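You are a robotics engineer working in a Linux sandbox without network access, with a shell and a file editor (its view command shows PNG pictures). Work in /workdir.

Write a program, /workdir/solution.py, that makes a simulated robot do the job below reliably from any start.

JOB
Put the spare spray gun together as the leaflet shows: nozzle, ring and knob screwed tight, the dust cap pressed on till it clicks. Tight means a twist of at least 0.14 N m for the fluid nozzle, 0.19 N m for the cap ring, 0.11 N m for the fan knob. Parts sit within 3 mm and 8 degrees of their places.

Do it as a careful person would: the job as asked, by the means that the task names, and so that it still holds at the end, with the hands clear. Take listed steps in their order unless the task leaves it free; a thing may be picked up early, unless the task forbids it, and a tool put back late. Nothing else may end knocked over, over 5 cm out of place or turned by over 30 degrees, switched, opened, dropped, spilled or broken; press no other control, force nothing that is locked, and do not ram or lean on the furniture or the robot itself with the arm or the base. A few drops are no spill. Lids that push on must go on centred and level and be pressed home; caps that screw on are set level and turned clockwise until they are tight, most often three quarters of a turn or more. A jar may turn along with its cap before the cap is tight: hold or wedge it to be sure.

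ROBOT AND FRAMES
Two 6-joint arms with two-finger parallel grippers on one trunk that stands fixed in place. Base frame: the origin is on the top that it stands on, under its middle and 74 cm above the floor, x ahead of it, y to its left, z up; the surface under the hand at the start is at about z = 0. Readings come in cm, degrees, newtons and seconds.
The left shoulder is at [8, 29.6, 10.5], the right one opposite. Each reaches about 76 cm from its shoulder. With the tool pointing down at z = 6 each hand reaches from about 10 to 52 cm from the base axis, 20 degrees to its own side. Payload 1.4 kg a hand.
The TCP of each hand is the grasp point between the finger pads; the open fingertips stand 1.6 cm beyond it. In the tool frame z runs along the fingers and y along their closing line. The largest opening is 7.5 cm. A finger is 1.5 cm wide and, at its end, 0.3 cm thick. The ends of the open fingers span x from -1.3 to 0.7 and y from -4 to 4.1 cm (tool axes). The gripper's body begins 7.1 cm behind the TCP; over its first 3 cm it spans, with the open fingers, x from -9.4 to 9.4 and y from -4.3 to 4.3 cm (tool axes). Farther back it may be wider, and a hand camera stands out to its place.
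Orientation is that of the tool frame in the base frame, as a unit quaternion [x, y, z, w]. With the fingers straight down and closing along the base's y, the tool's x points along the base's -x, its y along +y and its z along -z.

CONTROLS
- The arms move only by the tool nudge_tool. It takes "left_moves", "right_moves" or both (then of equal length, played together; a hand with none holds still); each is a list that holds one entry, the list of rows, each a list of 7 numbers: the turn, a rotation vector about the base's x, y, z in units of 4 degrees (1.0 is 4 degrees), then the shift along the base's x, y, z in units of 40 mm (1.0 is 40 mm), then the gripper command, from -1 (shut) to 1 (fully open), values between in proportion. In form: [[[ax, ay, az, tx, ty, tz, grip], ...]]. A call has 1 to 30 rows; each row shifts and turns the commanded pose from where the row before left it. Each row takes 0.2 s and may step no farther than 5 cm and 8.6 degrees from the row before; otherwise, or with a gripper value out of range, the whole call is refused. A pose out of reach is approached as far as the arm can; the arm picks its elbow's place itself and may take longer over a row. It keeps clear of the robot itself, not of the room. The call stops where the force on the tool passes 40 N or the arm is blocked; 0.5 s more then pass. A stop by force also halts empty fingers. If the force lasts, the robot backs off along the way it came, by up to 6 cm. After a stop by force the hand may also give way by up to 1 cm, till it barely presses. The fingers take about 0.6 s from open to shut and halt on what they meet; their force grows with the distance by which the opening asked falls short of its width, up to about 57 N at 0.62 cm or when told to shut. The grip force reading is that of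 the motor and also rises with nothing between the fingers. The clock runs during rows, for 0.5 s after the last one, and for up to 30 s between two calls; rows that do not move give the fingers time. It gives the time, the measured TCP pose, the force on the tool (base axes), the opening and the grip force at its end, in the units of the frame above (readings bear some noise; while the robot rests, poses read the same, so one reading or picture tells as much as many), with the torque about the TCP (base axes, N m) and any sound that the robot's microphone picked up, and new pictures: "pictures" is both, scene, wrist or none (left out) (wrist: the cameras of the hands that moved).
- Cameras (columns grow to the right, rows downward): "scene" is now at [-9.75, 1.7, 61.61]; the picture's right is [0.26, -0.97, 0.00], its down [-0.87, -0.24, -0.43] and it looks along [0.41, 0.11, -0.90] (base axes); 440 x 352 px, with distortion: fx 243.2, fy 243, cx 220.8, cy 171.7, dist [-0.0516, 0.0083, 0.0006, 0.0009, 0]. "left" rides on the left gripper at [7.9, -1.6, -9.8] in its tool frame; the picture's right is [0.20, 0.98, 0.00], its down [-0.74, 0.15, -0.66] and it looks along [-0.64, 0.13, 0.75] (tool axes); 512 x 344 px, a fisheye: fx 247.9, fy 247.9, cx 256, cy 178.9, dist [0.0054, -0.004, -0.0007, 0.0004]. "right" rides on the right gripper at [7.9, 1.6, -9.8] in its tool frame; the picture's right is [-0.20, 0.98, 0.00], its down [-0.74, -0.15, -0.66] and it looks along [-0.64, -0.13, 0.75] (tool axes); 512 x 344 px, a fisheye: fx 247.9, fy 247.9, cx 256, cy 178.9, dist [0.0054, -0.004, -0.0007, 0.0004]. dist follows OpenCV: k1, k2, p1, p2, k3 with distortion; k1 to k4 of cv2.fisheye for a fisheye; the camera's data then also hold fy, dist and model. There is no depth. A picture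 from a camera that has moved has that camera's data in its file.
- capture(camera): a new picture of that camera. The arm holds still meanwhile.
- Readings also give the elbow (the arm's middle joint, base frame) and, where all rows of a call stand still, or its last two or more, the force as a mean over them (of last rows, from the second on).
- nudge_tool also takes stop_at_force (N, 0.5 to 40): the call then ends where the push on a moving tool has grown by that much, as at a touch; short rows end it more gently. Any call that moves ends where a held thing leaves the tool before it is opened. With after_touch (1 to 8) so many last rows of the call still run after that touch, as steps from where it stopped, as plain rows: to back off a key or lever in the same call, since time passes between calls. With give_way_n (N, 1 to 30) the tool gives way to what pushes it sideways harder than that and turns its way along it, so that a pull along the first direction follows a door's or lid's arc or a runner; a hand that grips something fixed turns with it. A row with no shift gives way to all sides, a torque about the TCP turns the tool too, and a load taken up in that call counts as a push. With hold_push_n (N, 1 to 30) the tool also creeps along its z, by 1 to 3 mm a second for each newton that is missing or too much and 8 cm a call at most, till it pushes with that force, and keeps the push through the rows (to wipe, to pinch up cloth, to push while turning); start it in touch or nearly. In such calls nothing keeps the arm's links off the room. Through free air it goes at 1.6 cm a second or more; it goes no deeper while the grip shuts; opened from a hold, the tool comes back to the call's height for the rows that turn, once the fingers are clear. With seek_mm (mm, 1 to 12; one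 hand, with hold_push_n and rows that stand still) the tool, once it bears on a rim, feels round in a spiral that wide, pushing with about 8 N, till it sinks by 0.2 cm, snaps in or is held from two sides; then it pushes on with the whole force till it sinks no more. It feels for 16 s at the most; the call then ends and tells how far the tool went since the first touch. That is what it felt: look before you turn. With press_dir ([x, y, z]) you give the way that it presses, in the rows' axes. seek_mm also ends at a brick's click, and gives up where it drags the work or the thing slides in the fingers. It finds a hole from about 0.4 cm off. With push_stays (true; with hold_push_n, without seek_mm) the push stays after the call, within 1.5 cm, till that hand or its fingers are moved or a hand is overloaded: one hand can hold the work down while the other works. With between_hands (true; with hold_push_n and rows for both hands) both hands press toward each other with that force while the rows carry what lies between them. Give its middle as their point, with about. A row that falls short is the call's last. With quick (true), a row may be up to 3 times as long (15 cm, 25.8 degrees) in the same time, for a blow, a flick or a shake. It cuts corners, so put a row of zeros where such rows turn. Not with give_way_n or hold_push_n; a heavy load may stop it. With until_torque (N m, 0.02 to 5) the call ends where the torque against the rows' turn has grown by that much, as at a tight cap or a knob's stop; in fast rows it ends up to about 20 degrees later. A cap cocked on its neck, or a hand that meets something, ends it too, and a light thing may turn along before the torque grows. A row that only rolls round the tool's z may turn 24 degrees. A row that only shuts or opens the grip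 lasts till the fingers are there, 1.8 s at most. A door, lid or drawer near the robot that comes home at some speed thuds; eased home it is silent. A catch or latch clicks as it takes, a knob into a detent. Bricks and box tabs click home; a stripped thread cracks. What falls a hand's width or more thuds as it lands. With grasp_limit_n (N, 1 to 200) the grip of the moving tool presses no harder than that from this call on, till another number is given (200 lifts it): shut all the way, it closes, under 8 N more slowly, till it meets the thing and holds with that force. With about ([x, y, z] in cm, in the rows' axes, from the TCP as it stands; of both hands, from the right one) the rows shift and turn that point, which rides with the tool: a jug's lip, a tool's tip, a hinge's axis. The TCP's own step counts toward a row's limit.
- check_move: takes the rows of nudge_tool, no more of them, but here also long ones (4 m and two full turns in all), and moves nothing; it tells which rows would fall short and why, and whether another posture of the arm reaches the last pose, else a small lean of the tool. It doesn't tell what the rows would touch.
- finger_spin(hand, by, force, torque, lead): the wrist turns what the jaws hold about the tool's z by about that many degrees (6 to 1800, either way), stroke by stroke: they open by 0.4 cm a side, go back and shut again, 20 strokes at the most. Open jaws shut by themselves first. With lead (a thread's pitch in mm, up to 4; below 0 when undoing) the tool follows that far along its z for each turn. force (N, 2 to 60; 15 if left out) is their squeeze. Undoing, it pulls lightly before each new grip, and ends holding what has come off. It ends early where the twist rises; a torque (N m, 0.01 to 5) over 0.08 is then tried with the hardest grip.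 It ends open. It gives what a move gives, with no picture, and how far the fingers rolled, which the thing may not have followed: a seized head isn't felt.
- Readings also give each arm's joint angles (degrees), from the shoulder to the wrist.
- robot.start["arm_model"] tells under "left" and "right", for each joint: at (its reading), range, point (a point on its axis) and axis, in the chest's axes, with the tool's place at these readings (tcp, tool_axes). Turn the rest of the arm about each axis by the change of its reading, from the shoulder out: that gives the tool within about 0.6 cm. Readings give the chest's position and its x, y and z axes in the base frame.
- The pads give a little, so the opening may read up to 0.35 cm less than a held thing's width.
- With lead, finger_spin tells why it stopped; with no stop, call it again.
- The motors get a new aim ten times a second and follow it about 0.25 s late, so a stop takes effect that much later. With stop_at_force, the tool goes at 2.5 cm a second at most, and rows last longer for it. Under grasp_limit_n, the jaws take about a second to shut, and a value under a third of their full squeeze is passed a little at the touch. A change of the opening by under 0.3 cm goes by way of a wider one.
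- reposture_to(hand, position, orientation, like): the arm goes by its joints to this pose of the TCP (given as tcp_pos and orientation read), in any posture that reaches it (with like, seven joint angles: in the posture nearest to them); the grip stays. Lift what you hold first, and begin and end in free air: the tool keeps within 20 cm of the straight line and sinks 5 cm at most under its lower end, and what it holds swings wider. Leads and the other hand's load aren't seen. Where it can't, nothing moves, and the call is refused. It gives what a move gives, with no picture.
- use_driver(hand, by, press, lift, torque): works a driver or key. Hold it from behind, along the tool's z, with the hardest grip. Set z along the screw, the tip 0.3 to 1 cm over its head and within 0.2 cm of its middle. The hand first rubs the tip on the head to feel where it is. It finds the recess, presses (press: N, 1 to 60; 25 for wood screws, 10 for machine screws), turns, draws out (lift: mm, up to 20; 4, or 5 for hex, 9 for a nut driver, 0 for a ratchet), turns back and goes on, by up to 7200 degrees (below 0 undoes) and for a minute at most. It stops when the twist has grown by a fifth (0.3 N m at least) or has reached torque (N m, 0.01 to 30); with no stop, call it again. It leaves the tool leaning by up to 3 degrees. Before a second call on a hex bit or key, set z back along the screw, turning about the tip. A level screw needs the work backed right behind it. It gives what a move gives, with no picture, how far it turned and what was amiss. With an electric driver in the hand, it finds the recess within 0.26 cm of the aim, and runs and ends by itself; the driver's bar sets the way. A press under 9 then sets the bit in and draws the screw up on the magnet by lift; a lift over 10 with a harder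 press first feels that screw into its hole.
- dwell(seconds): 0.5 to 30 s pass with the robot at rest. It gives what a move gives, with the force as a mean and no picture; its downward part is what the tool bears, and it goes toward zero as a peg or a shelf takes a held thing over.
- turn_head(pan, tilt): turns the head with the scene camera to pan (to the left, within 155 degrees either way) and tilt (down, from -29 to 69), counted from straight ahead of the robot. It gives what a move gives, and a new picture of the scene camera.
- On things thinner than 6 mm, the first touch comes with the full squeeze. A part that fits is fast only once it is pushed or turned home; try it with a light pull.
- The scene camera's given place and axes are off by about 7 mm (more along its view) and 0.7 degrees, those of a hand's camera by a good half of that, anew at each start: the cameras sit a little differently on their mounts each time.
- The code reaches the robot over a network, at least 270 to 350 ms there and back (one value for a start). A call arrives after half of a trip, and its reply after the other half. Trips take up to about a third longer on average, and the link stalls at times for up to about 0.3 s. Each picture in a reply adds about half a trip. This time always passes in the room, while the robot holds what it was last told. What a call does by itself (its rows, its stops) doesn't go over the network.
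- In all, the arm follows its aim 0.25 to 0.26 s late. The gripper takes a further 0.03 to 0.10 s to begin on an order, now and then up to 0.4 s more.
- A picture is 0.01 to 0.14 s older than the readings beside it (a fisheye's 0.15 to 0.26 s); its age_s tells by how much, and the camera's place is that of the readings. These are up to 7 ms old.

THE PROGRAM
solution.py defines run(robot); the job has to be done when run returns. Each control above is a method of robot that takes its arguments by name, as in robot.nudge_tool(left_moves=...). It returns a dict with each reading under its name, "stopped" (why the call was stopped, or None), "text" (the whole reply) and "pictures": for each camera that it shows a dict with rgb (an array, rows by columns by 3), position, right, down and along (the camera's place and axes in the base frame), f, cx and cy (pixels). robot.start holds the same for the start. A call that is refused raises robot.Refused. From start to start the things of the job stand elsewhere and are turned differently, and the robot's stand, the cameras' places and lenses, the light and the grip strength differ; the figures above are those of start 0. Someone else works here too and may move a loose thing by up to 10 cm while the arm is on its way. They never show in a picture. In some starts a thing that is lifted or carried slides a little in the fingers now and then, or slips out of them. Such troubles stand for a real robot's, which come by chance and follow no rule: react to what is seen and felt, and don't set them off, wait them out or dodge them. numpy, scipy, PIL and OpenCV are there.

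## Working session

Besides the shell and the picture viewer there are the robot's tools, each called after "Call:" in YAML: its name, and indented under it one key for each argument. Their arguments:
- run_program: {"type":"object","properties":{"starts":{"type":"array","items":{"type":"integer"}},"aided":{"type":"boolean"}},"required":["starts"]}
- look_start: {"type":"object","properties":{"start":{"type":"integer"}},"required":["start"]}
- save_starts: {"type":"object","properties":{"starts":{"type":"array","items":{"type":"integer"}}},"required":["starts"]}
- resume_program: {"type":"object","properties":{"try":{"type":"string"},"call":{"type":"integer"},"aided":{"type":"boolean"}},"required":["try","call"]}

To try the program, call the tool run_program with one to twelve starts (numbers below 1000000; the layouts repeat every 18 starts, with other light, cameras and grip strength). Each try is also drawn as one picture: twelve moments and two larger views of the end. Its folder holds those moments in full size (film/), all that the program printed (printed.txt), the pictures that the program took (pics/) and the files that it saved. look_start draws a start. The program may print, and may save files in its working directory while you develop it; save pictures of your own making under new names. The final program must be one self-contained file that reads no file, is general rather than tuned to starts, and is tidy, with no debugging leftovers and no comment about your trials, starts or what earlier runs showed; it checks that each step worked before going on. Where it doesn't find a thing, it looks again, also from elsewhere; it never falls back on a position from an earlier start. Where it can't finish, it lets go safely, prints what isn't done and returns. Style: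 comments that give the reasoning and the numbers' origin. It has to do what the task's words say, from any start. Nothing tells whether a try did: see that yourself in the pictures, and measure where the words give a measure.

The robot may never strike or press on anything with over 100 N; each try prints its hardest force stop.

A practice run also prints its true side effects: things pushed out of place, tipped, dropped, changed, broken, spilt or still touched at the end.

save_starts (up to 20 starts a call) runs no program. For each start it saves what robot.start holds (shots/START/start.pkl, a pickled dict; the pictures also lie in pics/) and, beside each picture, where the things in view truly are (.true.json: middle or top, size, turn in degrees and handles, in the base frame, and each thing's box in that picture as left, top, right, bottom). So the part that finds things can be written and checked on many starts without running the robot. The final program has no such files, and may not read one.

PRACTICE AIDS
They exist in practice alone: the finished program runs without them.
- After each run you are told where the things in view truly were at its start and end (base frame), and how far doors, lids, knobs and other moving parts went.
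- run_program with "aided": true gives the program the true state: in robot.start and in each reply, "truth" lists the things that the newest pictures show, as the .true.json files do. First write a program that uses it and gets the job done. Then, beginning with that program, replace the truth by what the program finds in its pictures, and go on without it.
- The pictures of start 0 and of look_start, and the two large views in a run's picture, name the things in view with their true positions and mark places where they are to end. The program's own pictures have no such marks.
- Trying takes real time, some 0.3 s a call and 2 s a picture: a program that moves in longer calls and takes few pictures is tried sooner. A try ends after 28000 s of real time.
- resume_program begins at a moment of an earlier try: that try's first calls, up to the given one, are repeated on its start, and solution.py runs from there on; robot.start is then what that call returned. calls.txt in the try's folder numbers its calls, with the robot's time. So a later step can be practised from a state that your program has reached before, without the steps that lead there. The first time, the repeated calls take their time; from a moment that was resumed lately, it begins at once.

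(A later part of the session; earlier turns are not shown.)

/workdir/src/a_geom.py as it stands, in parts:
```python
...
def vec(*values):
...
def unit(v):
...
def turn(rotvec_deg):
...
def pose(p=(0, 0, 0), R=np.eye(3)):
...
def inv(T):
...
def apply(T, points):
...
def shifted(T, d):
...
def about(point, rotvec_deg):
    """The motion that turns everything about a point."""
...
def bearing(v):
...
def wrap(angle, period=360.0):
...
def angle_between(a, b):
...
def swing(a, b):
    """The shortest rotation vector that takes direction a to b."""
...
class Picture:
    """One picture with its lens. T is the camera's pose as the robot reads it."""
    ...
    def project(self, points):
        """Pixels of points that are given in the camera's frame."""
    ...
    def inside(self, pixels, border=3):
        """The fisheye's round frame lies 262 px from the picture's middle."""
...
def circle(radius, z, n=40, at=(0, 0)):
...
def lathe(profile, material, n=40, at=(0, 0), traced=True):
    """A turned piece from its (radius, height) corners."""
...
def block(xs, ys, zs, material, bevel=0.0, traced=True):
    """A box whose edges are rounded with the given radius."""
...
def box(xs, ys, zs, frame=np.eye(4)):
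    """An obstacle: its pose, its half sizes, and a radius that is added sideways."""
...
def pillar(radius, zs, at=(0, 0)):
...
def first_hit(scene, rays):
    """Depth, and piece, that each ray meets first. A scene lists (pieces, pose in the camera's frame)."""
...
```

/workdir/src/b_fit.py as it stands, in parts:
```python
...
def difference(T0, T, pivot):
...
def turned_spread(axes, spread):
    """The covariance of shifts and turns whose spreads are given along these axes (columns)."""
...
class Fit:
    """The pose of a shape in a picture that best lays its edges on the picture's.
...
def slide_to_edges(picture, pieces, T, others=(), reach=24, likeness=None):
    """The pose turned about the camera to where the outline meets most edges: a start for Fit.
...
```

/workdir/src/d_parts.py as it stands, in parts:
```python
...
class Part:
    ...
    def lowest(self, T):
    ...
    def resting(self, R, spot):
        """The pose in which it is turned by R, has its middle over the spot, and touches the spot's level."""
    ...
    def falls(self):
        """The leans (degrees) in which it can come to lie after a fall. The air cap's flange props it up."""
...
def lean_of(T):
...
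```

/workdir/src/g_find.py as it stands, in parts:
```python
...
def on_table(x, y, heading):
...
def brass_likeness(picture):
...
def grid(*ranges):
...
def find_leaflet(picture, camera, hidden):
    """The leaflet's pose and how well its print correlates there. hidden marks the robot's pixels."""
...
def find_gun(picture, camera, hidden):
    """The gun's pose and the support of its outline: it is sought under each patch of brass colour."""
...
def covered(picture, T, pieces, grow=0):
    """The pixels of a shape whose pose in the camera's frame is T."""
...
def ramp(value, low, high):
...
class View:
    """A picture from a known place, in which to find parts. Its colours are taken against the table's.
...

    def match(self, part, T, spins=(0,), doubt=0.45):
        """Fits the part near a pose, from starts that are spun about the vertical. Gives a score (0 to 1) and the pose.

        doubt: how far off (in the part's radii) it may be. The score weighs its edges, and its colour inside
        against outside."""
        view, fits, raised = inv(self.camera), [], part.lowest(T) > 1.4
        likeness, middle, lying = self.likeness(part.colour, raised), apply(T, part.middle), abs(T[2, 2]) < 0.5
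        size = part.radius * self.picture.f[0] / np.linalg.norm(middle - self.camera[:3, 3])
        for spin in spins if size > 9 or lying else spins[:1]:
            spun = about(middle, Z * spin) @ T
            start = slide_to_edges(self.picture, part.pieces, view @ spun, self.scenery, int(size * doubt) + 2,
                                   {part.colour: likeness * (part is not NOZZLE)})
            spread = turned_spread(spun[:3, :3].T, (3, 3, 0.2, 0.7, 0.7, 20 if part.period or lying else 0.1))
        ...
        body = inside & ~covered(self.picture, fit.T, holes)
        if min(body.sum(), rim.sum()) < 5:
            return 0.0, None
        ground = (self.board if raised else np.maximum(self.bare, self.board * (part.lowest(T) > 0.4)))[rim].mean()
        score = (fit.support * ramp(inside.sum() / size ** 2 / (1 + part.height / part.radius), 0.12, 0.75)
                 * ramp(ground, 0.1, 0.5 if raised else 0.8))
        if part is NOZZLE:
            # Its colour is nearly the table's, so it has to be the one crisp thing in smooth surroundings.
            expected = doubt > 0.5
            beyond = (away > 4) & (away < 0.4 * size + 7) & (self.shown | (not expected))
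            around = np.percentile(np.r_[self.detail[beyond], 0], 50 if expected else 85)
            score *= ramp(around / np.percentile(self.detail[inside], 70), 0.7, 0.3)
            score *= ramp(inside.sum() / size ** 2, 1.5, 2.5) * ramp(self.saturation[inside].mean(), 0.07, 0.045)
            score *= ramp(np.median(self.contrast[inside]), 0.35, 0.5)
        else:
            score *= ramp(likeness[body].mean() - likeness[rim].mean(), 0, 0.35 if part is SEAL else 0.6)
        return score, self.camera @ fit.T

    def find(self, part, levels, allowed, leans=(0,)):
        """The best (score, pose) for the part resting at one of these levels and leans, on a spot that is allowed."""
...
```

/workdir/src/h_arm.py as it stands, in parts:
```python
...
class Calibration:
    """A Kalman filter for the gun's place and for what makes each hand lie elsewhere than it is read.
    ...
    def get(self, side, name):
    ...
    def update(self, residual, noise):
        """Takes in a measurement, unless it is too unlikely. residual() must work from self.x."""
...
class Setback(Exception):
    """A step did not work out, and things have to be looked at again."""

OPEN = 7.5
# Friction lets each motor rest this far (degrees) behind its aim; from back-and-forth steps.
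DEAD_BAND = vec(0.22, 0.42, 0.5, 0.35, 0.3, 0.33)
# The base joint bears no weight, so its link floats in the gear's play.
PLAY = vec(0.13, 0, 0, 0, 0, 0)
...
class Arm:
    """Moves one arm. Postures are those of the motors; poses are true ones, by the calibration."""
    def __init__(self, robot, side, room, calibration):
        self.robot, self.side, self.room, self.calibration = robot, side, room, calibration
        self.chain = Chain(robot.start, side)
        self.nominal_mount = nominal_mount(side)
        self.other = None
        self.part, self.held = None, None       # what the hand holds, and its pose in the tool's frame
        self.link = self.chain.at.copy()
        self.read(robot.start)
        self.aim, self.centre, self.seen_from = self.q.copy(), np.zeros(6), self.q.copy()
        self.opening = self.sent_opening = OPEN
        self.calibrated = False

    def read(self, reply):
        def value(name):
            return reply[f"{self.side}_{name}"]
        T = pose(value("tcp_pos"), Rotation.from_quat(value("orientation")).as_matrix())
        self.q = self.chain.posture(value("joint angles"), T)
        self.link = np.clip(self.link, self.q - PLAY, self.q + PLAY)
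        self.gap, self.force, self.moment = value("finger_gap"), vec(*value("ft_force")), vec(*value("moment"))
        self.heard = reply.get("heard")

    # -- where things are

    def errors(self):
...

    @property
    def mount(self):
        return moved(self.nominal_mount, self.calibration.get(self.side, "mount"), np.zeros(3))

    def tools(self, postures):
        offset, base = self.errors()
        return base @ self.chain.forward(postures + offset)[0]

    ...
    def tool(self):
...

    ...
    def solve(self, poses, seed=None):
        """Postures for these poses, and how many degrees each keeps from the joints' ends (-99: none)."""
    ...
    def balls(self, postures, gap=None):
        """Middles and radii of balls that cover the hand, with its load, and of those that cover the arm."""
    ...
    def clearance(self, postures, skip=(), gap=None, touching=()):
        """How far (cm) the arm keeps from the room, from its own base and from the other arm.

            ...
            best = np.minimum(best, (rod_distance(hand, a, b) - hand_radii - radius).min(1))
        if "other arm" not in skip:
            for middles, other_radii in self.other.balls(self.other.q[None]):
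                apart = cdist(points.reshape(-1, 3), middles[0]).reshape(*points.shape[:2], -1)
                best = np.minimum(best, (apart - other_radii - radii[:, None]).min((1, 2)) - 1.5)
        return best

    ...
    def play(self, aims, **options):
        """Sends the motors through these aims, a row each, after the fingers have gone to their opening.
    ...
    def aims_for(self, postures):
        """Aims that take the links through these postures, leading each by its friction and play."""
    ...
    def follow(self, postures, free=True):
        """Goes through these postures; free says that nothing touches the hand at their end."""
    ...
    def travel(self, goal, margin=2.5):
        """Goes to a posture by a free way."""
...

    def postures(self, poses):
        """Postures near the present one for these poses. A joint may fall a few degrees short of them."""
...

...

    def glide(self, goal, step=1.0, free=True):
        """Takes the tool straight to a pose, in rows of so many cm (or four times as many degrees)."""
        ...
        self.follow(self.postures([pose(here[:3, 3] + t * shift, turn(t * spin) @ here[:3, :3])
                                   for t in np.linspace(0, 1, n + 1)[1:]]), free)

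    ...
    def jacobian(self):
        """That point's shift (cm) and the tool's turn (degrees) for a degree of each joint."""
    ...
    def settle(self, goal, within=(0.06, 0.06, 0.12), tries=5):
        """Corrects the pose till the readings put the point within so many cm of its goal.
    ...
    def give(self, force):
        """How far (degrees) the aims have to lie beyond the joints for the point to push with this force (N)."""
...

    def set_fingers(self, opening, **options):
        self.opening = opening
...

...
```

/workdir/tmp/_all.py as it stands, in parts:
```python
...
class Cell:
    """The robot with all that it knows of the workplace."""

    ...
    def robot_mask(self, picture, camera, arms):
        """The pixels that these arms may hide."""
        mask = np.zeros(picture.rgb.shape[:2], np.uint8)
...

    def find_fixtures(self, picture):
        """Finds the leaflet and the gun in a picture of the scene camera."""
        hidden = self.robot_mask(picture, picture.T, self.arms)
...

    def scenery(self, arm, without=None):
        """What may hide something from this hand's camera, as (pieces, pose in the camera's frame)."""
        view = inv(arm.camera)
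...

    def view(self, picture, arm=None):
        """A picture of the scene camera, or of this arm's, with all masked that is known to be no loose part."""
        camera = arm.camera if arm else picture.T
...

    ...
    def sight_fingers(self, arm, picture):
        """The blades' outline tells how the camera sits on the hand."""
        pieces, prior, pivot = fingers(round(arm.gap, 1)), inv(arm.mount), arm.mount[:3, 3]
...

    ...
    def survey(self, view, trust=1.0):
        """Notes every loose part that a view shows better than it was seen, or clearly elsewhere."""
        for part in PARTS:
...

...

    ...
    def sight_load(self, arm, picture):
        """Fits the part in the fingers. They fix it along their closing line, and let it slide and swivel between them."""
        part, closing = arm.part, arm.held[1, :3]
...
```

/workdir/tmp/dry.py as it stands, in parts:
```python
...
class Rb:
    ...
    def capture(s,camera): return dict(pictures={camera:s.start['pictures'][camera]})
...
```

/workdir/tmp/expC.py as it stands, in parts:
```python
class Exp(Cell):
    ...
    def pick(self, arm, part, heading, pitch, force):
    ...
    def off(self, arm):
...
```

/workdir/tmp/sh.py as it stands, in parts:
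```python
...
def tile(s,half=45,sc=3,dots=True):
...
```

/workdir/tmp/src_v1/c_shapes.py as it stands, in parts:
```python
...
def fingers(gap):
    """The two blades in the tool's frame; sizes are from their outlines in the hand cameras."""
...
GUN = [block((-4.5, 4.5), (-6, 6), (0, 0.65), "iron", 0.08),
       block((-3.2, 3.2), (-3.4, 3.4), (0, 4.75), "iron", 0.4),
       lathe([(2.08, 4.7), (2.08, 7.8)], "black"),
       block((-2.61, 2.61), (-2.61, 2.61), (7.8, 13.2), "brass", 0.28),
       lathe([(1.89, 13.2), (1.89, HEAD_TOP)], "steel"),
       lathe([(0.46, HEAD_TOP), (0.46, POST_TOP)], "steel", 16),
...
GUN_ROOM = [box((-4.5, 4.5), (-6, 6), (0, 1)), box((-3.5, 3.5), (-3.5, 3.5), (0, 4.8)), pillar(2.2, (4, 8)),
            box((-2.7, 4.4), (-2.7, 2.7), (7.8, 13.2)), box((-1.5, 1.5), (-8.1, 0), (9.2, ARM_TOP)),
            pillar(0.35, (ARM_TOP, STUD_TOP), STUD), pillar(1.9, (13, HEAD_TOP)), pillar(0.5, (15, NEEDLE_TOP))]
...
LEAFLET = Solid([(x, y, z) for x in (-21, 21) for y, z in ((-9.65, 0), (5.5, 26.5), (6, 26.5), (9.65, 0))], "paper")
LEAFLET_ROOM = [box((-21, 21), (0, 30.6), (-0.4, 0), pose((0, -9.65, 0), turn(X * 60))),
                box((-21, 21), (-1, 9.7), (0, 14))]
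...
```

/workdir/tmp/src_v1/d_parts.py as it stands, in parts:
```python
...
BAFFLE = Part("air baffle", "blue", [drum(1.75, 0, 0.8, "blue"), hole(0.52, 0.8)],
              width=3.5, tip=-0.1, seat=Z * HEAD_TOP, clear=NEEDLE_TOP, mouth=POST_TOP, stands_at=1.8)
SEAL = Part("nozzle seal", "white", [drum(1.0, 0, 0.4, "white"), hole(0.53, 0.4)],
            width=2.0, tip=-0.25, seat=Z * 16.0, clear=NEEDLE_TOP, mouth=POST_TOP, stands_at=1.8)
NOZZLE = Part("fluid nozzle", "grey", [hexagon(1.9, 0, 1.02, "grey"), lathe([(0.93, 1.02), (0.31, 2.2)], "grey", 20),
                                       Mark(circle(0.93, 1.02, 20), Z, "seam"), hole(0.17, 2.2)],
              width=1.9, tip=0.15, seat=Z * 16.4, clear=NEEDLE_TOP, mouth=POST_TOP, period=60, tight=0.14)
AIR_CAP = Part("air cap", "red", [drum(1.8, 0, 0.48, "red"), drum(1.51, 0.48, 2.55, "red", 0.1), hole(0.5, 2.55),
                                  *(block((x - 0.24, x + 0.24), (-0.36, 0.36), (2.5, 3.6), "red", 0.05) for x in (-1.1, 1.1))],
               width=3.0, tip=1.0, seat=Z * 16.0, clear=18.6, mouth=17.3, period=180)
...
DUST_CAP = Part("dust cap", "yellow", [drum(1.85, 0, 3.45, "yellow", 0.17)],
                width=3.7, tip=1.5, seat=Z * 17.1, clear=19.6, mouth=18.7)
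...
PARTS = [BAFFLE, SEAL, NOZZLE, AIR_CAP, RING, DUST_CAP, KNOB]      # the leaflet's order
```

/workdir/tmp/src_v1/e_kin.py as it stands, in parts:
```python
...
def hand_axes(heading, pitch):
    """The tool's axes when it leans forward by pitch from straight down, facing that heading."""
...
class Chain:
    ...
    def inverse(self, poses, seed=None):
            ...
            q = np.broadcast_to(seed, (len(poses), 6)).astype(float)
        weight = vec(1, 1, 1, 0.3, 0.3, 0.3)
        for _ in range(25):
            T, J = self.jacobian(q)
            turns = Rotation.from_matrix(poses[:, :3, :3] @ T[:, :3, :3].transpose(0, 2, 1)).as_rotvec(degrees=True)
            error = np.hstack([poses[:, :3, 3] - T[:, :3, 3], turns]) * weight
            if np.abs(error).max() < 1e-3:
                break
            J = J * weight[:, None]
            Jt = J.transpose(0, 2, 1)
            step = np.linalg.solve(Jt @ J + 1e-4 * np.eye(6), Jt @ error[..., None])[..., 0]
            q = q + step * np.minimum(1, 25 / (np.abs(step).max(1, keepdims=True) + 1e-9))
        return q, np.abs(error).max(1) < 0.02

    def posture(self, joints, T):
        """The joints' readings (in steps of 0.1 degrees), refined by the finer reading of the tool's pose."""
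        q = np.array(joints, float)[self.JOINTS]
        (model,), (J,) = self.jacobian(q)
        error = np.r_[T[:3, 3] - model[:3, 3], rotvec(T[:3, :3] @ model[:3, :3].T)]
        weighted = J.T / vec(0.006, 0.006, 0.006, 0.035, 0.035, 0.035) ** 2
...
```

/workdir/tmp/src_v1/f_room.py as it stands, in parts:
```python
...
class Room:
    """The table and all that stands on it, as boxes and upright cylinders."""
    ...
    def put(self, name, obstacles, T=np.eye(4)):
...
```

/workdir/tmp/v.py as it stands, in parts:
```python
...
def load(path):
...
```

```bash
cd /workdir && cat tmp/sh.py tmp/v.py && ls; ls -d */011* */010* 2>/dev/null; python - <<'E'
import json,glob,numpy as np
for n in (0,3,7):
    t=json.load(open(f'shots/{n}/pics/000_scene.true.json'))['things']
    for x in t: print(n,{k:v for k,v in x.items() if k!='box'})
E
```

```text
from dims import *
BY={p.name:p for p in PARTS}
def shots(run):
    L=loadlog(run); out=[]
    for s in L['extra']:
        s=dict(s); n,kw,r=L['calls'][s['call']-1]; s['pic']=Picture(r['pictures'][s['side']]); s['truth']=r.get('truth'); s['run']=run; out.append(s)
    return out
def partpose(s):
    cam=s['tool']@s['mount']
    if s['what'] in('held','gripped'): return inv(s['mount'])@s['held']
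    if s['what']=='table': return inv(cam)@s['place']
    return inv(cam)@s['gun']@s['fitted'][s['part']]
def tile(s,half=45,sc=3,dots=True):
    p=BY[s['part']]; T=partpose(s); pic=s['pic']; c=pic.project(apply(T,p.middle)); c=np.clip(c,half,pic.size-half-1).astype(int)
    con=Contour(pic,p.pieces,T,[(fingers(round(s['gap'],1)),inv(s['mount']))],spacing=4)
    return draw(pic,[(con.pixels,(0,255,0))] if dots else [],sc,(*(c-half),*(c+half)),f"{s['call']} {s['what']}")
if __name__=='__main__':
    S=[s for r in sys.argv[1].split(',') for s in shots(r) if len(sys.argv)<3 or s['part'].endswith(sys.argv[2])]
    half=int(sys.argv[3]) if len(sys.argv)>3 else 45
    sheet('/workdir/tmp/a.png',[tile(s,half,int(round(125/half))) for s in S],6)
import sys,json,pickle,glob,os
sys.path.insert(0,'/workdir/tmp')
from crop import crop,sheet
_src=''.join(open(f).read() for f in sorted(glob.glob('/workdir/src/[a-y]_*.py')))
exec(compile(_src,'/workdir/tmp/_all.py','exec'))
open('/workdir/tmp/_all.py','w').write(_src)
np.set_printoptions(precision=2,suppress=True,linewidth=170)
def load(path):
    path=path.replace('.png','')
    d=json.load(open(path+'.json')); d['rgb']=cv2.imread(path+'.png')[...,::-1].copy()
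    p=Picture(d); p.name=path; return p
def start(s): return pickle.load(open(f'/workdir/shots/{s}/start.pkl','rb'))
def draw(pic,sets,sc=3,box=None,label=None,margin=15):
    """sets: list of (pixels,color bgr)"""
    allp=np.vstack([s[0] for s in sets]+[np.zeros((0,2))])
    if box is None:
        if len(allp)==0: box=(0,0,*pic.size.astype(int))
        else:
            lo=np.maximum(allp.min(0)-margin,0).astype(int); hi=np.minimum(allp.max(0)+margin,pic.size).astype(int); box=(*lo,*hi)
    x0,y0,x1,y1=box
    im=cv2.resize(np.clip(pic.rgb,0,255).astype(np.uint8)[y0:y1,x0:x1,::-1],None,fx=sc,fy=sc,interpolation=cv2.INTER_CUBIC)
    for px,col in sets:
        for u,v in px:
            cv2.circle(im,(int(((u-x0+.5)*sc-.5)*16),int(((v-y0+.5)*sc-.5)*16)),12 if sc>2 else 8,col,-1,cv2.LINE_AA,4)
    if pic.fisheye: im=im[::-1,::-1].copy()
    if label: cv2.putText(im,label,(3,12),0,0.4,(0,255,255),1)
    return im
def loadlog(run):
    L=pickle.load(open(f'/workdir/runs/{run}/log.pkl','rb'))
    for r in [L['start']]+[c[2] for c in L['calls']]:
        for v in r['pictures'].values(): v['rgb']=cv2.imdecode(v['rgb'],cv2.IMREAD_UNCHANGED)
    return L
COLS=[(200,60,0),(0,0,220),(0,150,0),(160,0,160),(0,150,200),(80,80,80)]
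def plot(series,title='',size=(260,200),lim=None):
    im=np.full((size[1],size[0],3),255,np.uint8); A=np.vstack([np.c_[x,y] for x,y in series])
    lo,hi=(A.min(0),A.max(0)) if lim is None else map(np.array,lim); pad=(hi-lo)*.06+1e-6; lo=lo-pad; hi=hi+pad
    f=lambda p:((np.array(p,float)-lo)/(hi-lo)*size*(1,-1)+(0,size[1])).astype(int)
    for k in (0,1):
        st=10**np.floor(np.log10((hi-lo)[k]/2.5)); st*=5 if (hi-lo)[k]/st>15 else 2 if (hi-lo)[k]/st>8 else 1
        for t in np.arange(np.ceil(lo[k]/st)*st,hi[k],st):
            a,b=(f((t,lo[1])),f((t,hi[1]))) if k==0 else (f((lo[0],t)),f((hi[0],t)))
            cv2.line(im,tuple(a),tuple(b),(225,225,225),1); cv2.putText(im,f'{t:.3g}' if abs(t)>1e-9 else '0',tuple(a+(2,-2)),0,.3,(90,90,90),1)
    for (x,y),c in zip(series,COLS*9):
        P=f(np.c_[x,y]); cv2.polylines(im,[P.reshape(-1,1,2)],False,c,1,cv2.LINE_AA)
        for p in P: cv2.circle(im,tuple(p),2,c,-1)
    cv2.putText(im,title,(30,12),0,.4,(0,0,0),1); return cv2.copyMakeBorder(im,1,1,1,1,0)
__pycache__
build.sh
pics
runs
shots
solution.py
src
start0
tmp
runs/010_start11
runs/010_start15
runs/010_start4
runs/010_start7
runs/010_start8
runs/010_start9
runs/011_start1
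runs/011_start11
runs/011_start4
runs/011_start7
runs/011_start8
runs/011_start9
0 {'name': 'air baffle', 'centre': [27.6, 42.6, 2.2], 'size': [3.5, 3.5, 0.8], 'yaw': -83.0, 'tilt': 0, 'foot_top_z': [1.8, 2.6]}
0 {'name': 'nozzle seal', 'centre': [28.4, 36.5, 2.0], 'size': [2.0, 2.0, 0.4], 'yaw': -83.0, 'tilt': 0, 'foot_top_z': [1.8, 2.2]}
0 {'name': 'air cap', 'centre': [13.0, 15.7, 1.8], 'size': [3.6, 3.6, 3.6], 'yaw': -116.0, 'tilt': 0, 'foot_top_z': [0.0, 3.6]}
0 {'name': 'fluid nozzle', 'centre': [39.0, 17.0, 1.1], 'size': [1.9, 2.2, 2.2], 'yaw': -32.0, 'tilt': 0, 'foot_top_z': [0.0, 2.2]}
0 {'name': 'cap ring', 'centre': [38.8, -16.4, 1.4], 'size': [4.8, 4.8, 2.8], 'yaw': 117.0, 'tilt': 0, 'foot_top_z': [0.0, 2.8]}
0 {'name': 'dust cap', 'centre': [34.2, 3.5, 1.7], 'size': [3.7, 3.7, 3.4], 'yaw': 67.0, 'tilt': 0, 'foot_top_z': [0.0, 3.5]}
0 {'name': 'fan knob', 'centre': [25.4, 5.2, 1.1], 'size': [2.4, 2.4, 2.2], 'yaw': -107.0, 'tilt': 0, 'foot_top_z': [0.0, 2.2]}
0 {'name': 'leaflet', 'centre': [58.6, 31.2, 13.3], 'size': [42.0, 19.3, 26.5], 'yaw': -83.0, 'tilt': 0, 'foot_top_z': [0.0, 26.5]}
0 {'name': 'peg board', 'centre': [28.0, 39.6, 1.2], 'size': [12.0, 6.0, 2.4], 'yaw': -83.0, 'tilt': 0, 'foot_top_z': [0.0, 2.4]}
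0 {'name': 'sealed lacquer tin', 'centre': [70.5, -34.0, 3.9], 'size': [7.2, 7.2, 7.7], 'yaw': -130.0, 'tilt': 0, 'foot_top_z': [0.0, 7.7]}
3 {'name': 'air baffle', 'centre': [12.3, -2.6, 2.2], 'size': [3.5, 3.5, 0.8], 'yaw': -29.0, 'tilt': 0, 'foot_top_z': [1.8, 2.6]}
3 {'name': 'nozzle seal', 'centre': [17.8, -5.6, 2.0], 'size': [2.0, 2.0, 0.4], 'yaw': -29.0, 'tilt': 0, 'foot_top_z': [1.8, 2.2]}
3 {'name': 'air cap', 'centre': [32.7, -5.4, 1.8], 'size': [3.6, 3.6, 3.6], 'yaw': -88.0, 'tilt': 0, 'foot_top_z': [0.0, 3.6]}
3 {'name': 'fluid nozzle', 'centre': [10.7, 5.4, 1.1], 'size': [1.9, 2.2, 2.2], 'yaw': 166.0, 'tilt': 0, 'foot_top_z': [0.0, 2.2]}
3 {'name': 'cap ring', 'centre': [23.9, -31.1, 1.4], 'size': [4.8, 4.8, 2.8], 'yaw': -168.0, 'tilt': 0, 'foot_top_z': [0.0, 2.8]}
3 {'name': 'dust cap', 'centre': [36.9, -29.8, 1.7], 'size': [3.7, 3.7, 3.4], 'yaw': -42.0, 'tilt': 0, 'foot_top_z': [0.0, 3.5]}
3 {'name': 'fan knob', 'centre': [39.6, -24.7, 1.1], 'size': [2.4, 2.4, 2.2], 'yaw': 21.0, 'tilt': 0, 'foot_top_z': [0.0, 2.2]}
3 {'name': 'painted swatch', 'centre': [21.6, 51.3, 0.9], 'size': [10.0, 5.6, 1.8], 'yaw': -20.0, 'tilt': 0, 'foot_top_z': [0.0, 1.8]}
3 {'name': 'leaflet', 'centre': [51.6, 1.2, 13.3], 'size': [42.0, 19.3, 26.5], 'yaw': -41.0, 'tilt': 0, 'foot_top_z': [0.0, 26.5]}
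3 {'name': 'peg board', 'centre': [15.0, -4.1, 1.2], 'size': [12.0, 6.0, 2.4], 'yaw': -29.0, 'tilt': 0, 'foot_top_z': [0.0, 2.4]}
7 {'name': 'air baffle', 'centre': [26.2, 27.3, 2.2], 'size': [3.5, 3.5, 0.8], 'yaw': -81.0, 'tilt': 0, 'foot_top_z': [1.8, 2.6]}
7 {'name': 'nozzle seal', 'centre': [27.1, 21.2, 2.0], 'size': [2.0, 2.0, 0.4], 'yaw': -81.0, 'tilt': 0, 'foot_top_z': [1.8, 2.2]}
7 {'name': 'air cap', 'centre': [42.2, -31.4, 1.8], 'size': [3.6, 3.6, 3.6], 'yaw': -123.0, 'tilt': 0, 'foot_top_z': [0.0, 3.6]}
7 {'name': 'fluid nozzle', 'centre': [38.1, 12.1, 1.1], 'size': [1.9, 2.2, 2.2], 'yaw': -83.0, 'tilt': 0, 'foot_top_z': [0.0, 2.2]}
7 {'name': 'cap ring', 'centre': [23.7, -19.7, 1.4], 'size': [4.8, 4.8, 2.8], 'yaw': 97.0, 'tilt': 0, 'foot_top_z': [0.0, 2.8]}
7 {'name': 'dust cap', 'centre': [15.4, -8.4, 1.7], 'size': [3.7, 3.7, 3.4], 'yaw': 4.0, 'tilt': 0, 'foot_top_z': [0.0, 3.5]}
7 {'name': 'fan knob', 'centre': [31.1, -29.7, 1.1], 'size': [2.4, 2.4, 2.2], 'yaw': 82.0, 'tilt': 0, 'foot_top_z': [0.0, 2.2]}
7 {'name': 'peg board', 'centre': [26.6, 24.3, 1.2], 'size': [12.0, 6.0, 2.4], 'yaw': -81.0, 'tilt': 0, 'foot_top_z': [0.0, 2.4]}
7 {'name': 'leaflet', 'centre': [54.1, 5.8, 13.3], 'size': [42.0, 19.3, 26.5], 'yaw': -87.0, 'tilt': 0, 'foot_top_z': [0.0, 26.5]}
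7 {'name': 'sealed lacquer tin', 'centre': [65.5, -49.0, 3.9], 'size': [7.2, 7.2, 7.7], 'yaw': -130.0, 'tilt': 0, 'foot_top_z': [0.0, 7.7]}
7 {'name': 'painted swatch', 'centre': [66.5, 56.0, 0.9], 'size': [10.0, 5.6, 1.8], 'yaw': -65.0, 'tilt': 0, 'foot_top_z': [0.0, 1.8]}
```

```bash
cd /workdir && python - <<'E'
import json,glob,numpy as np,collections,os
d=collections.defaultdict(list)
for n in range(18):
    seen={}
    for f in glob.glob(f'shots/{n}/pics/000_*.true.json'):
        for x in json.load(open(f))['things']: seen[x['name']]=x
    for k,x in seen.items(): d[k].append((n,*x['centre'][:2]))
for k,v in d.items():
    a=np.array(v); print(k,len(v),'x',a[:,1].min(),a[:,1].max(),'y',a[:,2].min(),a[:,2].max())
    if k not in('air baffle','nozzle seal','air cap','fluid nozzle','cap ring','dust cap','fan knob','leaflet','peg board') : print('   ',[(int(n),round(x),round(y)) for n,x,y in v])
print(json.load(open('shots/0/pics/000_scene.true.json')).keys())
E
tail -c 1500 runs/011_start4/printed.txt; ls runs/011_start4
```

```text
air baffle 18 x 12.3 36.0 y -6.9 46.8
nozzle seal 15 x 16.6 36.3 y -12.7 40.6
air cap 17 x 10.7 42.2 y -31.4 18.0
fluid nozzle 18 x 10.7 48.0 y -25.4 43.5
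cap ring 18 x 9.5 43.6 y -34.7 28.6
dust cap 17 x 11.5 55.2 y -35.9 16.4
fan knob 18 x 16.6 47.8 y -32.5 28.4
leaflet 18 x 51.6 61.3 y -6.8 31.9
peg board 18 x 15.0 36.2 y -9.7 43.8
sealed lacquer tin 15 x 65.5 70.5 y -49.0 -34.0
    [(0, 70, -34), (1, 70, -44), (2, 70, -49), (4, 70, -49), (5, 70, -34), (6, 70, -34), (7, 66, -49), (8, 66, -49), (9, 66, -49), (11, 66, -49), (12, 70, -39), (13, 70, -44), (14, 66, -39), (15, 66, -49), (16, 70, -34)]
painted swatch 10 x 21.6 71.5 y 44.2 56.0
    [(2, 72, 56), (3, 22, 51), (4, 72, 56), (7, 66, 56), (8, 66, 56), (9, 66, 56), (10, 22, 51), (11, 66, 56), (15, 66, 56), (17, 29, 44)]
dict_keys(['time_s', 'things'])
calls.txt
dbg.txt
film
film.png
log.pkl
pics
printed.txt
solution.py
```

```bash
cd /workdir && python - <<'E'
import re
p='src/e_kin.py'; s=open(p).read()
old=s[s.index("        weight = vec(1, 1, 1, 0.3, 0.3, 0.3)\n"):s.index("    def posture(self")]
new='''        for _ in range(25):
            error, J = self.miss(poses, q, 0.3)
            if np.abs(error).max() < 1e-3:
                break
            Jt = J.transpose(0, 2, 1)
            step = np.linalg.solve(Jt @ J + 1e-4 * np.eye(6), Jt @ error[..., None])[..., 0]
            q = q + step * np.minimum(1, 25 / (np.abs(step).max(1, keepdims=True) + 1e-9))
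        return q, np.abs(error).max(1) < 0.02

    def miss(self, poses, q, cm_per_degree):
        """By how much the postures miss the poses, and the Jacobians, with turns weighed against shifts."""
        T, J = self.jacobian(q)
        turns = Rotation.from_matrix(poses[:, :3, :3] @ T[:, :3, :3].transpose(0, 2, 1)).as_rotvec(degrees=True)
        weight = np.repeat([1, cm_per_degree], 3)
        return np.hstack([poses[:, :3, 3] - T[:, :3, 3], turns]) * weight, J * weight[:, None]

'''
s=s.replace(old,new); open(p,'w').write(s)

p='src/h_arm.py'; s=open(p).read()
s=s.replace('''OPEN = 7.5
''','''OPEN = 7.5
# The arm folded up over its base, fingers ahead and about 30 cm high. One arm waits so while the other works.
FOLDED = vec(0, -25, 80, 75, 90, 0)
''')
s=s.replace('''        if "other arm" not in skip:
            for middles, other_radii in self.other.balls(self.other.q[None]):
                apart = cdist(points.reshape(-1, 3), middles[0]).reshape(*points.shape[:2], -1)
                best = np.minimum(best, (apart - other_radii - radii[:, None]).min((1, 2)) - 1.5)
''','''        for middles, other_radii in self.other.balls(FOLDED[None], OPEN):
            apart = cdist(points.reshape(-1, 3), middles[0]).reshape(*points.shape[:2], -1)
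            best = np.minimum(best, (apart - other_radii - radii[:, None]).min((1, 2)) - 1.5)
''')
s=s.replace('from its own base and from the other arm.','from its own base and from the other, folded, arm.')
old=s[s.index("    def postures(self, poses):"):s.index("    def glide(")]
new='''    def postures(self, poses, seed):
        """Postures that take the tool through these poses.

        Where a joint would pass its end, it stays there, and the hand keeps its place but leans a little."""
        offset, base = self.errors()
        low, high = self.chain.low + 0.7, self.chain.high - 0.7
        postures = []
        for T in poses:
            (seed,), (room,) = self.solve(T, seed)
            if room < -12:
                raise Setback(f"a pose is out of the {self.side} arm's reach")
            q = np.clip(seed, low, high)
            for _ in range(3 if room < 0.7 else 0):
                (error,), (J,) = self.chain.miss((inv(base) @ T)[None], q + offset, 0.02)
                q = np.clip(q + np.linalg.pinv(J * (q > low) * (q < high)) @ error, low, high)
            postures.append(q)
        return np.array(postures)

    def go(self, goal, margin=2.0):
        self.travel(self.postures([goal], None)[0], margin)

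'''
s=s.replace(old,new)
s=s.replace("for t in np.linspace(0, 1, n + 1)[1:]]), free)","for t in np.linspace(0, 1, n + 1)[1:]], self.q), free)")
s=s.replace('''    def set_fingers(self''','''    def relax(self):
        """Takes the aims back to where the arm is, so that it no longer pushes."""
        self.play([self.q + self.centre])

    def set_fingers(self''')
s=s.replace('''        self.heard = reply.get("heard")
''','''        self.sounds += str(reply.get("heard") or "")
''')
s=s.replace('''        self.link = self.chain.at.copy()
''','''        self.link, self.sounds = self.chain.at.copy(), ""
''')
s=s.replace('''    @property
    def camera(self):''','''    @property
    def heading(self):
        return bearing(self.tool[:, 1]) - 90

    @property
    def camera(self):''')
open(p,'w').write(s)
E
cat > src/i_cell.py <<'E'


# ---------------------------------------------------------------- seeing the workplace

GUN_PIVOT = 13 * Z
FIXTURES = "gun", "leaflet", "pole", "plates"
STAND = [lathe([(5, 0), (5, 3)], "stand", 12, (-0.5, 0)), lathe([(2.5, 0), (2.5, 25)], "stand", 12, (-1.5, 0)),
         *(block((1.5, 10.5), (y - 11, y + 11), (0, 0.4), "stand") for y in (-30, 30))]
BOARD_ROOM = [box((-6, 6), (-3, 3), (0, 1)), pillar(0.4, (1, 2.4), (-3.1, 0)), pillar(0.4, (1, 2.4), (3.1, 0))]


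def flat_distance(a, b):
    return np.linalg.norm((a - b)[..., :2], axis=-1)


class Cell:
    """The robot with all that it knows of the workplace."""

    def __init__(self, robot):
        self.robot, self.room, self.calibration = robot, Room(), Calibration()
        self.arms = left, right = [Arm(robot, side, self.room, self.calibration) for side in ("left", "right")]
        left.other, right.other = right, left
        # The head's pole stands between the arms and leans back.
        self.room.put("pole", [pillar(5, (0, 4), (-0.5, 0)), pillar(3, (0, 25), (-1.5, 0)), pillar(6, (25, 70), (-5, 0))])
        self.room.put("plates", [box((2, 10), (y - 10.5, y + 10.5), (0, 0.4)) for y in (-30, 30)])
        self.leaflet = None
        self.places, self.sure = {}, {}     # the poses of the loose parts, and the scores with which they were seen
        self.fitted = {}                    # the poses, in the gun's frame, of the parts that are on it
        self.missed_at = {part: [] for part in PARTS}
        # The heights at which each part may rest, and its leans; they grow when it is missed or falls.
        self.levels, self.leans = {part: [part.peg] for part in PARTS}, {part: [0] for part in PARTS}

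    @property
    def gun(self):
        return on_table(*self.calibration.x[:3])

    # -- keeping track

    def note(self, part, T, score=1.0):
        self.places[part], self.sure[part] = T, score
        self.room.put(part.name, part.room, T)
        if all(washer in self.places and self.places[washer][2, 3] > 1 for washer in (BAFFLE, SEAL)):
            a, b = self.places[BAFFLE][:3, 3], self.places[SEAL][:3, 3]
            if flat_distance(a, b) < 9:
                self.room.put("board", BOARD_ROOM, on_table(*(a + b)[:2] / 2, bearing(b - a)))

    def forget(self, part):
        self.places.pop(part, None)
        self.room.things.pop(part.name, None)

    def miss(self, part, spot, fallen=False):
        """The part is not where it was thought to be."""
        self.forget(part)
        self.missed_at[part] = [*([] if fallen else self.missed_at[part][-2:]), spot]
        self.levels[part] = sorted({0, *self.levels[part]}, reverse=True)
        if fallen:
            self.leans[part] = part.falls()

    def set_fitted(self, part, T):
        """Enters a part's pose on the gun; None takes it off."""
        self.fitted = {other: place for other, place in {**self.fitted, part: T}.items() if place is not None}
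        self.room.put("stack", [(place @ other.room[0][0], *other.room[0][1:]) for other, place in self.fitted.items()],
                      self.gun)

    # -- pictures

    def robot_mask(self, picture, camera, arms):
        """The pixels that these arms may hide."""
        mask = np.zeros(picture.rgb.shape[:2], np.uint8)
        for arm in arms:
            for middles, radii in arm.balls(arm.q[None]):
                seen = apply(inv(camera), middles[0])
                sizes = (1.25 * radii + 0.7) * picture.f[0] / np.linalg.norm(seen, axis=1)
                for pixel, size, depth in zip(picture.project(seen), sizes, seen[:, 2]):
                    if depth > 3:
                        cv2.circle(mask, tuple(pixel.astype(int)), int(size * 1.15), 1, -1)
        return mask > 0

    def find_fixtures(self, picture):
        """Finds the leaflet and the gun in a picture of the scene camera."""
        hidden = self.robot_mask(picture, picture.T, self.arms)
        leaflet, likeness = find_leaflet(picture, picture.T, hidden)
        gun, support = find_gun(picture, picture.T, hidden | covered(picture, inv(picture.T) @ leaflet, [LEAFLET]))
        if likeness < 0.45 or support < 0.45:
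            return False
        self.leaflet = leaflet
        self.calibration.x[:3] = *gun[:2, 3], bearing(gun[:, 0])
        self.room.put("leaflet", LEAFLET_ROOM, leaflet)
        self.room.put("gun", GUN_ROOM, gun)
        return True

    def scenery(self, arm, without=None):
        """What may hide something from this hand's camera, as (pieces, pose in the camera's frame)."""
        view = inv(arm.camera)
        things = {"hand": (fingers(round(arm.gap, 1)), inv(arm.mount)), "gun": (GUN, view @ self.gun)}
        things.update({part: (part.pieces, view @ T) for part, T in self.places.items()})
        things.update({part: (part.pieces, view @ self.gun @ T) for part, T in self.fitted.items()})
        if arm.part:
            things[arm.part] = arm.part.pieces, inv(arm.mount) @ arm.held
        return [thing for name, thing in things.items() if name != without]

    def view(self, picture, arm=None):
        """A picture of the scene camera, or of this arm's, with all masked that is known to be no loose part."""
        camera = arm.camera if arm else picture.T
        view = inv(camera)
        scenery = [(GUN, view @ self.gun), ([LEAFLET], view @ self.leaflet), (STAND, view)]
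        scenery += [(part.pieces, view @ self.gun @ T) for part, T in self.fitted.items()]
        scenery += [(fingers(round(arm.gap, 1)), inv(arm.mount))] if arm else []
        hidden = self.robot_mask(picture, camera, [arm.other] if arm else self.arms)
        for pieces, T in scenery:
            hidden |= covered(picture, T, pieces, 3 if arm else 2)
        return View(picture, camera, scenery, hidden)

    def free_spots(self, spots):
        loose = [name for name in self.room.things if name not in FIXTURES]
        return self.room.distance(spots * (1, 1, 0), ["table", *loose]) > 0.5

    def sight_fingers(self, arm, picture):
        """The blades' outline tells how the camera sits on the hand."""
        pieces, prior, pivot = fingers(round(arm.gap, 1)), inv(arm.mount), arm.mount[:3, 3]
        dark = np.clip((90 - picture.rgb.mean(-1)) / 30, 0, 1)
        start = slide_to_edges(picture, pieces, prior, reach=20, likeness={"finger": dark})
        fit = Fit(picture, pieces, inv(arm.nominal_mount), np.full(6, 0.5), pivot=pivot, start=start, reach=8)
        noise = 2 * fit.cov + np.diag(vec(0.04, 0.04, 0.04, 0.15, 0.15, 0.15) ** 2)
        return fit.support > 0.75 and self.calibration.update(lambda: difference(inv(arm.mount), fit.T, pivot), noise)

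    def sight_gun(self, arm, picture, reach=6):
        """Fits the gun in a hand's picture, within reach (px) or else somewhat farther, and corrects the calibration."""
        def expected():
            return inv(arm.camera) @ self.gun

        others = self.scenery(arm, "gun")
        for reach in (reach, 2 * reach + 6)[:1 + (reach < 20)]:
            start = expected()
            if reach > 8:
                start = slide_to_edges(picture, GUN, start, others, reach, {"brass": brass_likeness(picture)})
                start = Fit(picture, GUN, expected(), (2, 2, 2, 4, 4, 4), others, GUN_PIVOT, start, reach=9).T
            spread = vec(2, 2, 2, 4, 4, 4) if reach > 8 else vec(0.4, 0.4, 0.4, 1.2, 1.2, 1.2)
            fit = Fit(picture, GUN, expected(), spread, others, GUN_PIVOT, start, reach=5)
            noise = fit.cov + np.diag(vec(0.01, 0.01, 0.01, 0.08, 0.08, 0.08) ** 2)
            if fit.support > 0.7 and fit.count > 80 and self.calibration.update(
                    lambda: difference(expected(), fit.T, GUN_PIVOT), noise):
                self.room.put("gun", GUN_ROOM, self.gun)
                return True
        return False

    def survey(self, view, trust=1.0):
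        """Notes every loose part that a view shows better than it was seen, or clearly elsewhere."""
        for part in PARTS:
            if part in self.fitted:
                continue
            score, T = view.find(part, self.levels[part], self.free_spots, self.leans[part])
            if score < (0.55 if part is NOZZLE else 0.3):
                continue
            # Where it was missed, only a clear sight counts.
            if score * trust < 0.75 and any(flat_distance(T[:3, 3], spot) < 2.5 for spot in self.missed_at[part]):
                continue
            elsewhere = part in self.places and flat_distance(T[:3, 3], self.places[part][:3, 3]) > 3
            if part not in self.places or score * trust > self.sure[part] or (elsewhere and score > 0.85 and part is not NOZZLE):
                self.note(part, T, score * trust)

    def sight_part(self, view, part, radius):
        """Fits a loose part from close by, within a radius (cm) of where it was seen last. Gives (score, pose)."""
        T = self.places[part]
        middle = apply(T, part.middle)
        level = min(self.levels[part], key=lambda z: abs(z - part.lowest(T)))
        spins = range(0, part.period or 1, 30)
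        best = view.match(part, part.resting(T[:3, :3], vec(*middle[:2], level)), spins, min(radius, 1.3) / part.radius, True)
        if radius > 1 and (best[0] < 0.8 or len(self.leans[part]) > 1):
            near = view.find(part, self.levels[part], lambda spots: flat_distance(spots, middle) < radius, self.leans[part])
            best = max(best, near, key=lambda found: found[0])
        return best

    def sight_load(self, arm, picture):
        """Fits the part in the fingers. They fix it along their closing line, and let it slide and swivel between them."""
        part, closing = arm.part, arm.held[1, :3]
        axes = np.array([np.cross(closing, Z), closing, Z]).T
        spread = turned_spread(axes, (0.3, 0.05, 0.15, 0.5, 2, 5 if part is AIR_CAP else 0.5))
        fit = Fit(picture, part.pieces, inv(arm.mount) @ arm.held, spread, self.scenery(arm, part), part.middle, reach=6)
        if fit.support > 0.6:
            arm.held = arm.mount @ fit.T
        return fit.support > 0.6

    def sight_fitted(self, arm, picture, part):
        """The pose of a part that was put on the gun, in the gun's frame; None if it does not show there."""
        view, others, fits = inv(arm.camera) @ self.gun, self.scenery(arm, part), []
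        for z in np.arange(part.seat, part.mouth + 0.3, 0.3):
            prior = view @ pose(part.axis + z * Z, turn(Z * bearing(self.fitted[part][:, 0])))
            spread = 0.05, 0.05, 0.3, 3, 3, 8 if part.period else 0.1
            fits.append(Fit(picture, part.pieces, prior, spread, others, part.middle, reach=3))
        fit = max(fits, key=lambda fit: fit.evidence)
        return inv(view) @ fit.T if fit.support > 0.65 else None

    # -- looking round

    def fold(self, arm):
        if np.abs(arm.q - FOLDED).max() > 5:
            arm.travel(FOLDED)

    def head_picture(self, pan=None):
        for arm in self.arms:
            self.fold(arm)
        reply = self.robot.capture(camera="scene") if pan is None else self.robot.turn_head(pan=pan, tilt=62)
        return Picture(reply["pictures"]["scene"])

    def look_round(self):
        """Finds the gun and the leaflet, and what parts the head sees with the arms stretched out and folded."""
        picture = Picture(self.robot.start["pictures"]["scene"])
        for pan in (None, 0, 30, -30, "nowhere else"):
            if self.leaflet is not None or self.find_fixtures(picture):
                break
            if pan == "nowhere else":
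                raise Setback("the gun or the leaflet was not found")
            picture = self.head_picture(pan)
        self.survey(self.view(picture), 0.5)
        self.survey(self.view(self.head_picture()), 0.5)
        self.use(min(self.arms, key=lambda arm: flat_distance(arm.chain.base, self.gun[:3, 3])))

    def use(self, arm):
        """Makes an arm the working one. The first time, it looks at the gun, and the table round it, from five sides."""
        self.fold(arm.other)
        if arm.calibrated:
            return
        seen, arm.opening = 0, OPEN
        out = bearing(self.gun[:3, 3] - arm.chain.base)
        for side, back, height, pitch in ((0, 11, 22, 28), (50, 9, 19, 22), (20, 16, 11, 30), (-50, 9, 19, 22),
                                          (-15, 6, 22, 35), (30, 12, 22, 30), (-30, 14, 13, 30)):
            # A gun that is far from this arm is looked at from farther off, and more from the front.
            tries = [(out + side * share, back + more) for more in range(0, 30, 3) for share in (1, 0.7, 0.4)]
            poses = np.array([pose(self.gun[:3, 3] + height * Z - turn(Z * heading) @ X * distance,
                                   hand_axes(heading, pitch)) for heading, distance in tries])
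            postures, room = arm.solve(poses)
            good = (room > 3) & (arm.clearance(postures) > 3)
            if seen == 5 or not good.any():
                continue
            arm.travel(postures[good][0], margin=3)
            picture = arm.picture()
            if seen < 3:
                self.sight_fingers(arm, picture)
            seen += self.sight_gun(arm, picture, (36, 16, 10)[min(seen, 2)])
            if seen > 1:
                self.survey(self.view(picture, arm), 0.9)
        if seen < 3:
            raise Setback(f"the {arm.side} hand's camera did not find the gun")
        arm.calibrated = True

    def lookouts(self, arm, spots):
        """Postures from which a hand can look at the table, and how well (0 to 1) each shows each spot."""
        inward = -np.sign(arm.chain.base[1])
        poses = [pose(arm.chain.base + turn(Z * out) @ X * reach + Z * height, hand_axes(out + aside, pitch))
                 for out in inward * np.arange(-50, 101, 25) for reach in (20, 30, 40) for aside in (-70, 0, 70)
                 for height, pitch in ((8, -15), (13, 10), (24, 25))]
        postures, room = arm.solve(np.array(poses))
        postures = postures[(room > 3) & (arm.clearance(postures, gap=OPEN) > 3)]
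        lens, shows = Picture(self.robot.start["pictures"][arm.side]), []
        for camera in arm.tools(postures) @ arm.mount:
            view = inv(camera)
            seen = apply(view, spots)
            screens = [(fingers(OPEN), inv(arm.mount)), (GUN, view @ self.gun), ([LEAFLET], view @ self.leaflet)]
            distance = np.linalg.norm(seen, axis=1)
            in_sight = lens.inside(lens.project(seen), 25) & (first_hit(screens, unit(seen))[0] > distance)
            shows.append(in_sight * ramp(distance, 48, 22))
        return postures, np.array(shows)

    def search(self, part):
        """Looks for a part, each time from where most shows of the spots that are still likely."""
        spots = np.c_[grid((8, 59, 2.5), (-50, 51, 2.5)), np.ones(21 * 41)]
        # Others move a thing by up to 10 cm, and most things that fall come to rest as near.
        likely = 0.02 + sum(np.exp(-(flat_distance(spots, spot) / 12) ** 4) for spot in self.missed_at[part])
        likely = likely * self.free_spots(spots)
        options = [(arm, *option) for arm in self.arms for option in zip(*self.lookouts(arm, spots))]
        for look in range(14):
            if look == 2:
                self.survey(self.view(self.head_picture()), 0.5)
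            if look == 5:
                self.levels[part], self.leans[part] = sorted({part.peg, 0}), part.falls()
            if part in self.places:
                return
            # The other arm is brought out only for a much better view.
            gains = [shows @ likely * (1 if np.abs(arm.q - FOLDED).max() > 5 else 0.6) for arm, _, shows in options]
            arm, posture, shows = options.pop(int(np.argmax(gains)))
            self.use(arm)
            arm.opening = OPEN
            arm.travel(posture)
            self.survey(self.view(arm.picture(), arm), 0.9)
            likely = likely * (1 - 0.75 * shows)
        if part not in self.places:
            raise Setback(f"the {part.name} was not found")
E
python - <<'E'
p='/workdir/src/g_find.py'; s=open(p).read()
s=s.replace("def match(self, part, T, spins=(0,), doubt=0.45):","def match(self, part, T, spins=(0,), doubt=0.45, expected=False):")
s=s.replace("            expected = doubt > 0.5\n","")
s=s.replace('''doubt: how far off (in the part's radii) it may be. The score weighs its edges, and its colour inside
        against outside."""''','''doubt: how far off (in the part's radii) it may be; expected: it was seen there before.
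        The score weighs its edges, and its colour inside against outside."""''')
open(p,'w').write(s)
E
cat > src/j_plan.py <<'E'


# ---------------------------------------------------------------- choosing grips

# The wrist cannot point straight down as high up as the gun's top, so the hand leans forward by a pitch.
# It closes on a part's sides, and keeps that pitch, and so the part upright, until it lets go.
PITCHES = np.arange(-40, 51, 5)
SWINGS = np.arange(-140, 141, 5)     # headings, counted from the way the arm reaches out
SLACK = 2.0                         # how much wider than a part the fingers open
TIP_CORNERS = vec((0.4, 0, 1.6), (0.7, 0, 1.3), (-0.62, 0, 1.6))
AT_GUN, AT_TABLE = ("gun", "stack"), ("table", "board")     # what the fingertips may touch there


def grip_on(part, T, heading, pitch):
    """The tool's pose for a part that lies so: the vertical through its waist runs up the middle of the blades."""
    R, waist = hand_axes(0, pitch), apply(T, Z * part.waist)
    tips = waist[2] - (part.waist - part.tip if lean_of(T) < 45 else 0.7)
    ahead = R[0] @ (0.009 * pitch - 0.08, 0, 1.3)
    return pose((*waist[:2], max(tips, 0.05)), turn(Z * heading)) @ pose((-ahead, 0, -(TIP_CORNERS @ R[2]).min()), R)


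def squared_up(part, T, heading):
    """The nearest heading at which the fingers close across a lying part, or on two flats of the nozzle."""
    if 45 < lean_of(T) < 135:
        return heading - wrap(heading - bearing(T[:, 2]), 180)
    return heading - wrap(heading + 90 - bearing(T[:, 0]), 60) if part is NOZZLE else heading


def ease(arm, part, poses, rise, touching):
    """How well (over 0: feasible, up to 1) an arm can take these poses round a part, and go straight up from them."""
    flat = poses.reshape(-1, 4, 4)
    result = np.ones(len(flat))
    for lift in (0, rise):
        good = np.flatnonzero(result > 0)
        if len(good):
            postures, room = arm.solve(pose(lift * Z) @ flat[good])
            clear = arm.clearance(postures, [part.name], part.width + SLACK, touching)
            result[good] = np.minimum(result[good], np.minimum((room - 1.5) / 6, (clear - 0.3) / 2))
    return np.maximum(result, 0).reshape(poses.shape[:-2])


def spun_round(poses, spot, headings):
    """Poses for the heading 0, turned about the vertical through a spot to each of the headings."""
    return np.array([about(spot, Z * heading) for heading in headings]) @ np.array(poses)[:, None]


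def widest(headings, eases):
    """The widest range of feasible headings, clockwise from above."""
    edges = np.flatnonzero(np.diff(np.r_[0, eases > 0.05, 0])).reshape(-1, 2)
    if not len(edges):
        return 0.0, 0.0
    first, end = max(edges, key=np.diff)
    return headings[end - 1], headings[first]


# Among equals, the hand that faces the way the arm reaches out leaves most room for corrections.
FACING = 1 - 0.3 * (SWINGS / 140) ** 2
# A pitch of about 22 degrees gives the best pictures and leaves the wrist room.
LEANING = np.exp(-((PITCHES - 22) / 35) ** 2)


class Grips:
    """The ease, by pitch and heading, with which an arm can grip a part that lies so."""

    def __init__(self, arm, part, T, rise, touching):
        spot = apply(T, Z * part.waist)
        self.headings = bearing(spot - arm.chain.base) + SWINGS
        poses = spun_round([grip_on(part, T, 0, pitch) for pitch in PITCHES], spot, self.headings)
        self.ease = ease(arm, part, poses, rise, touching) * FACING
        self.strokes = np.array([widest(self.headings, row) for row in self.ease])
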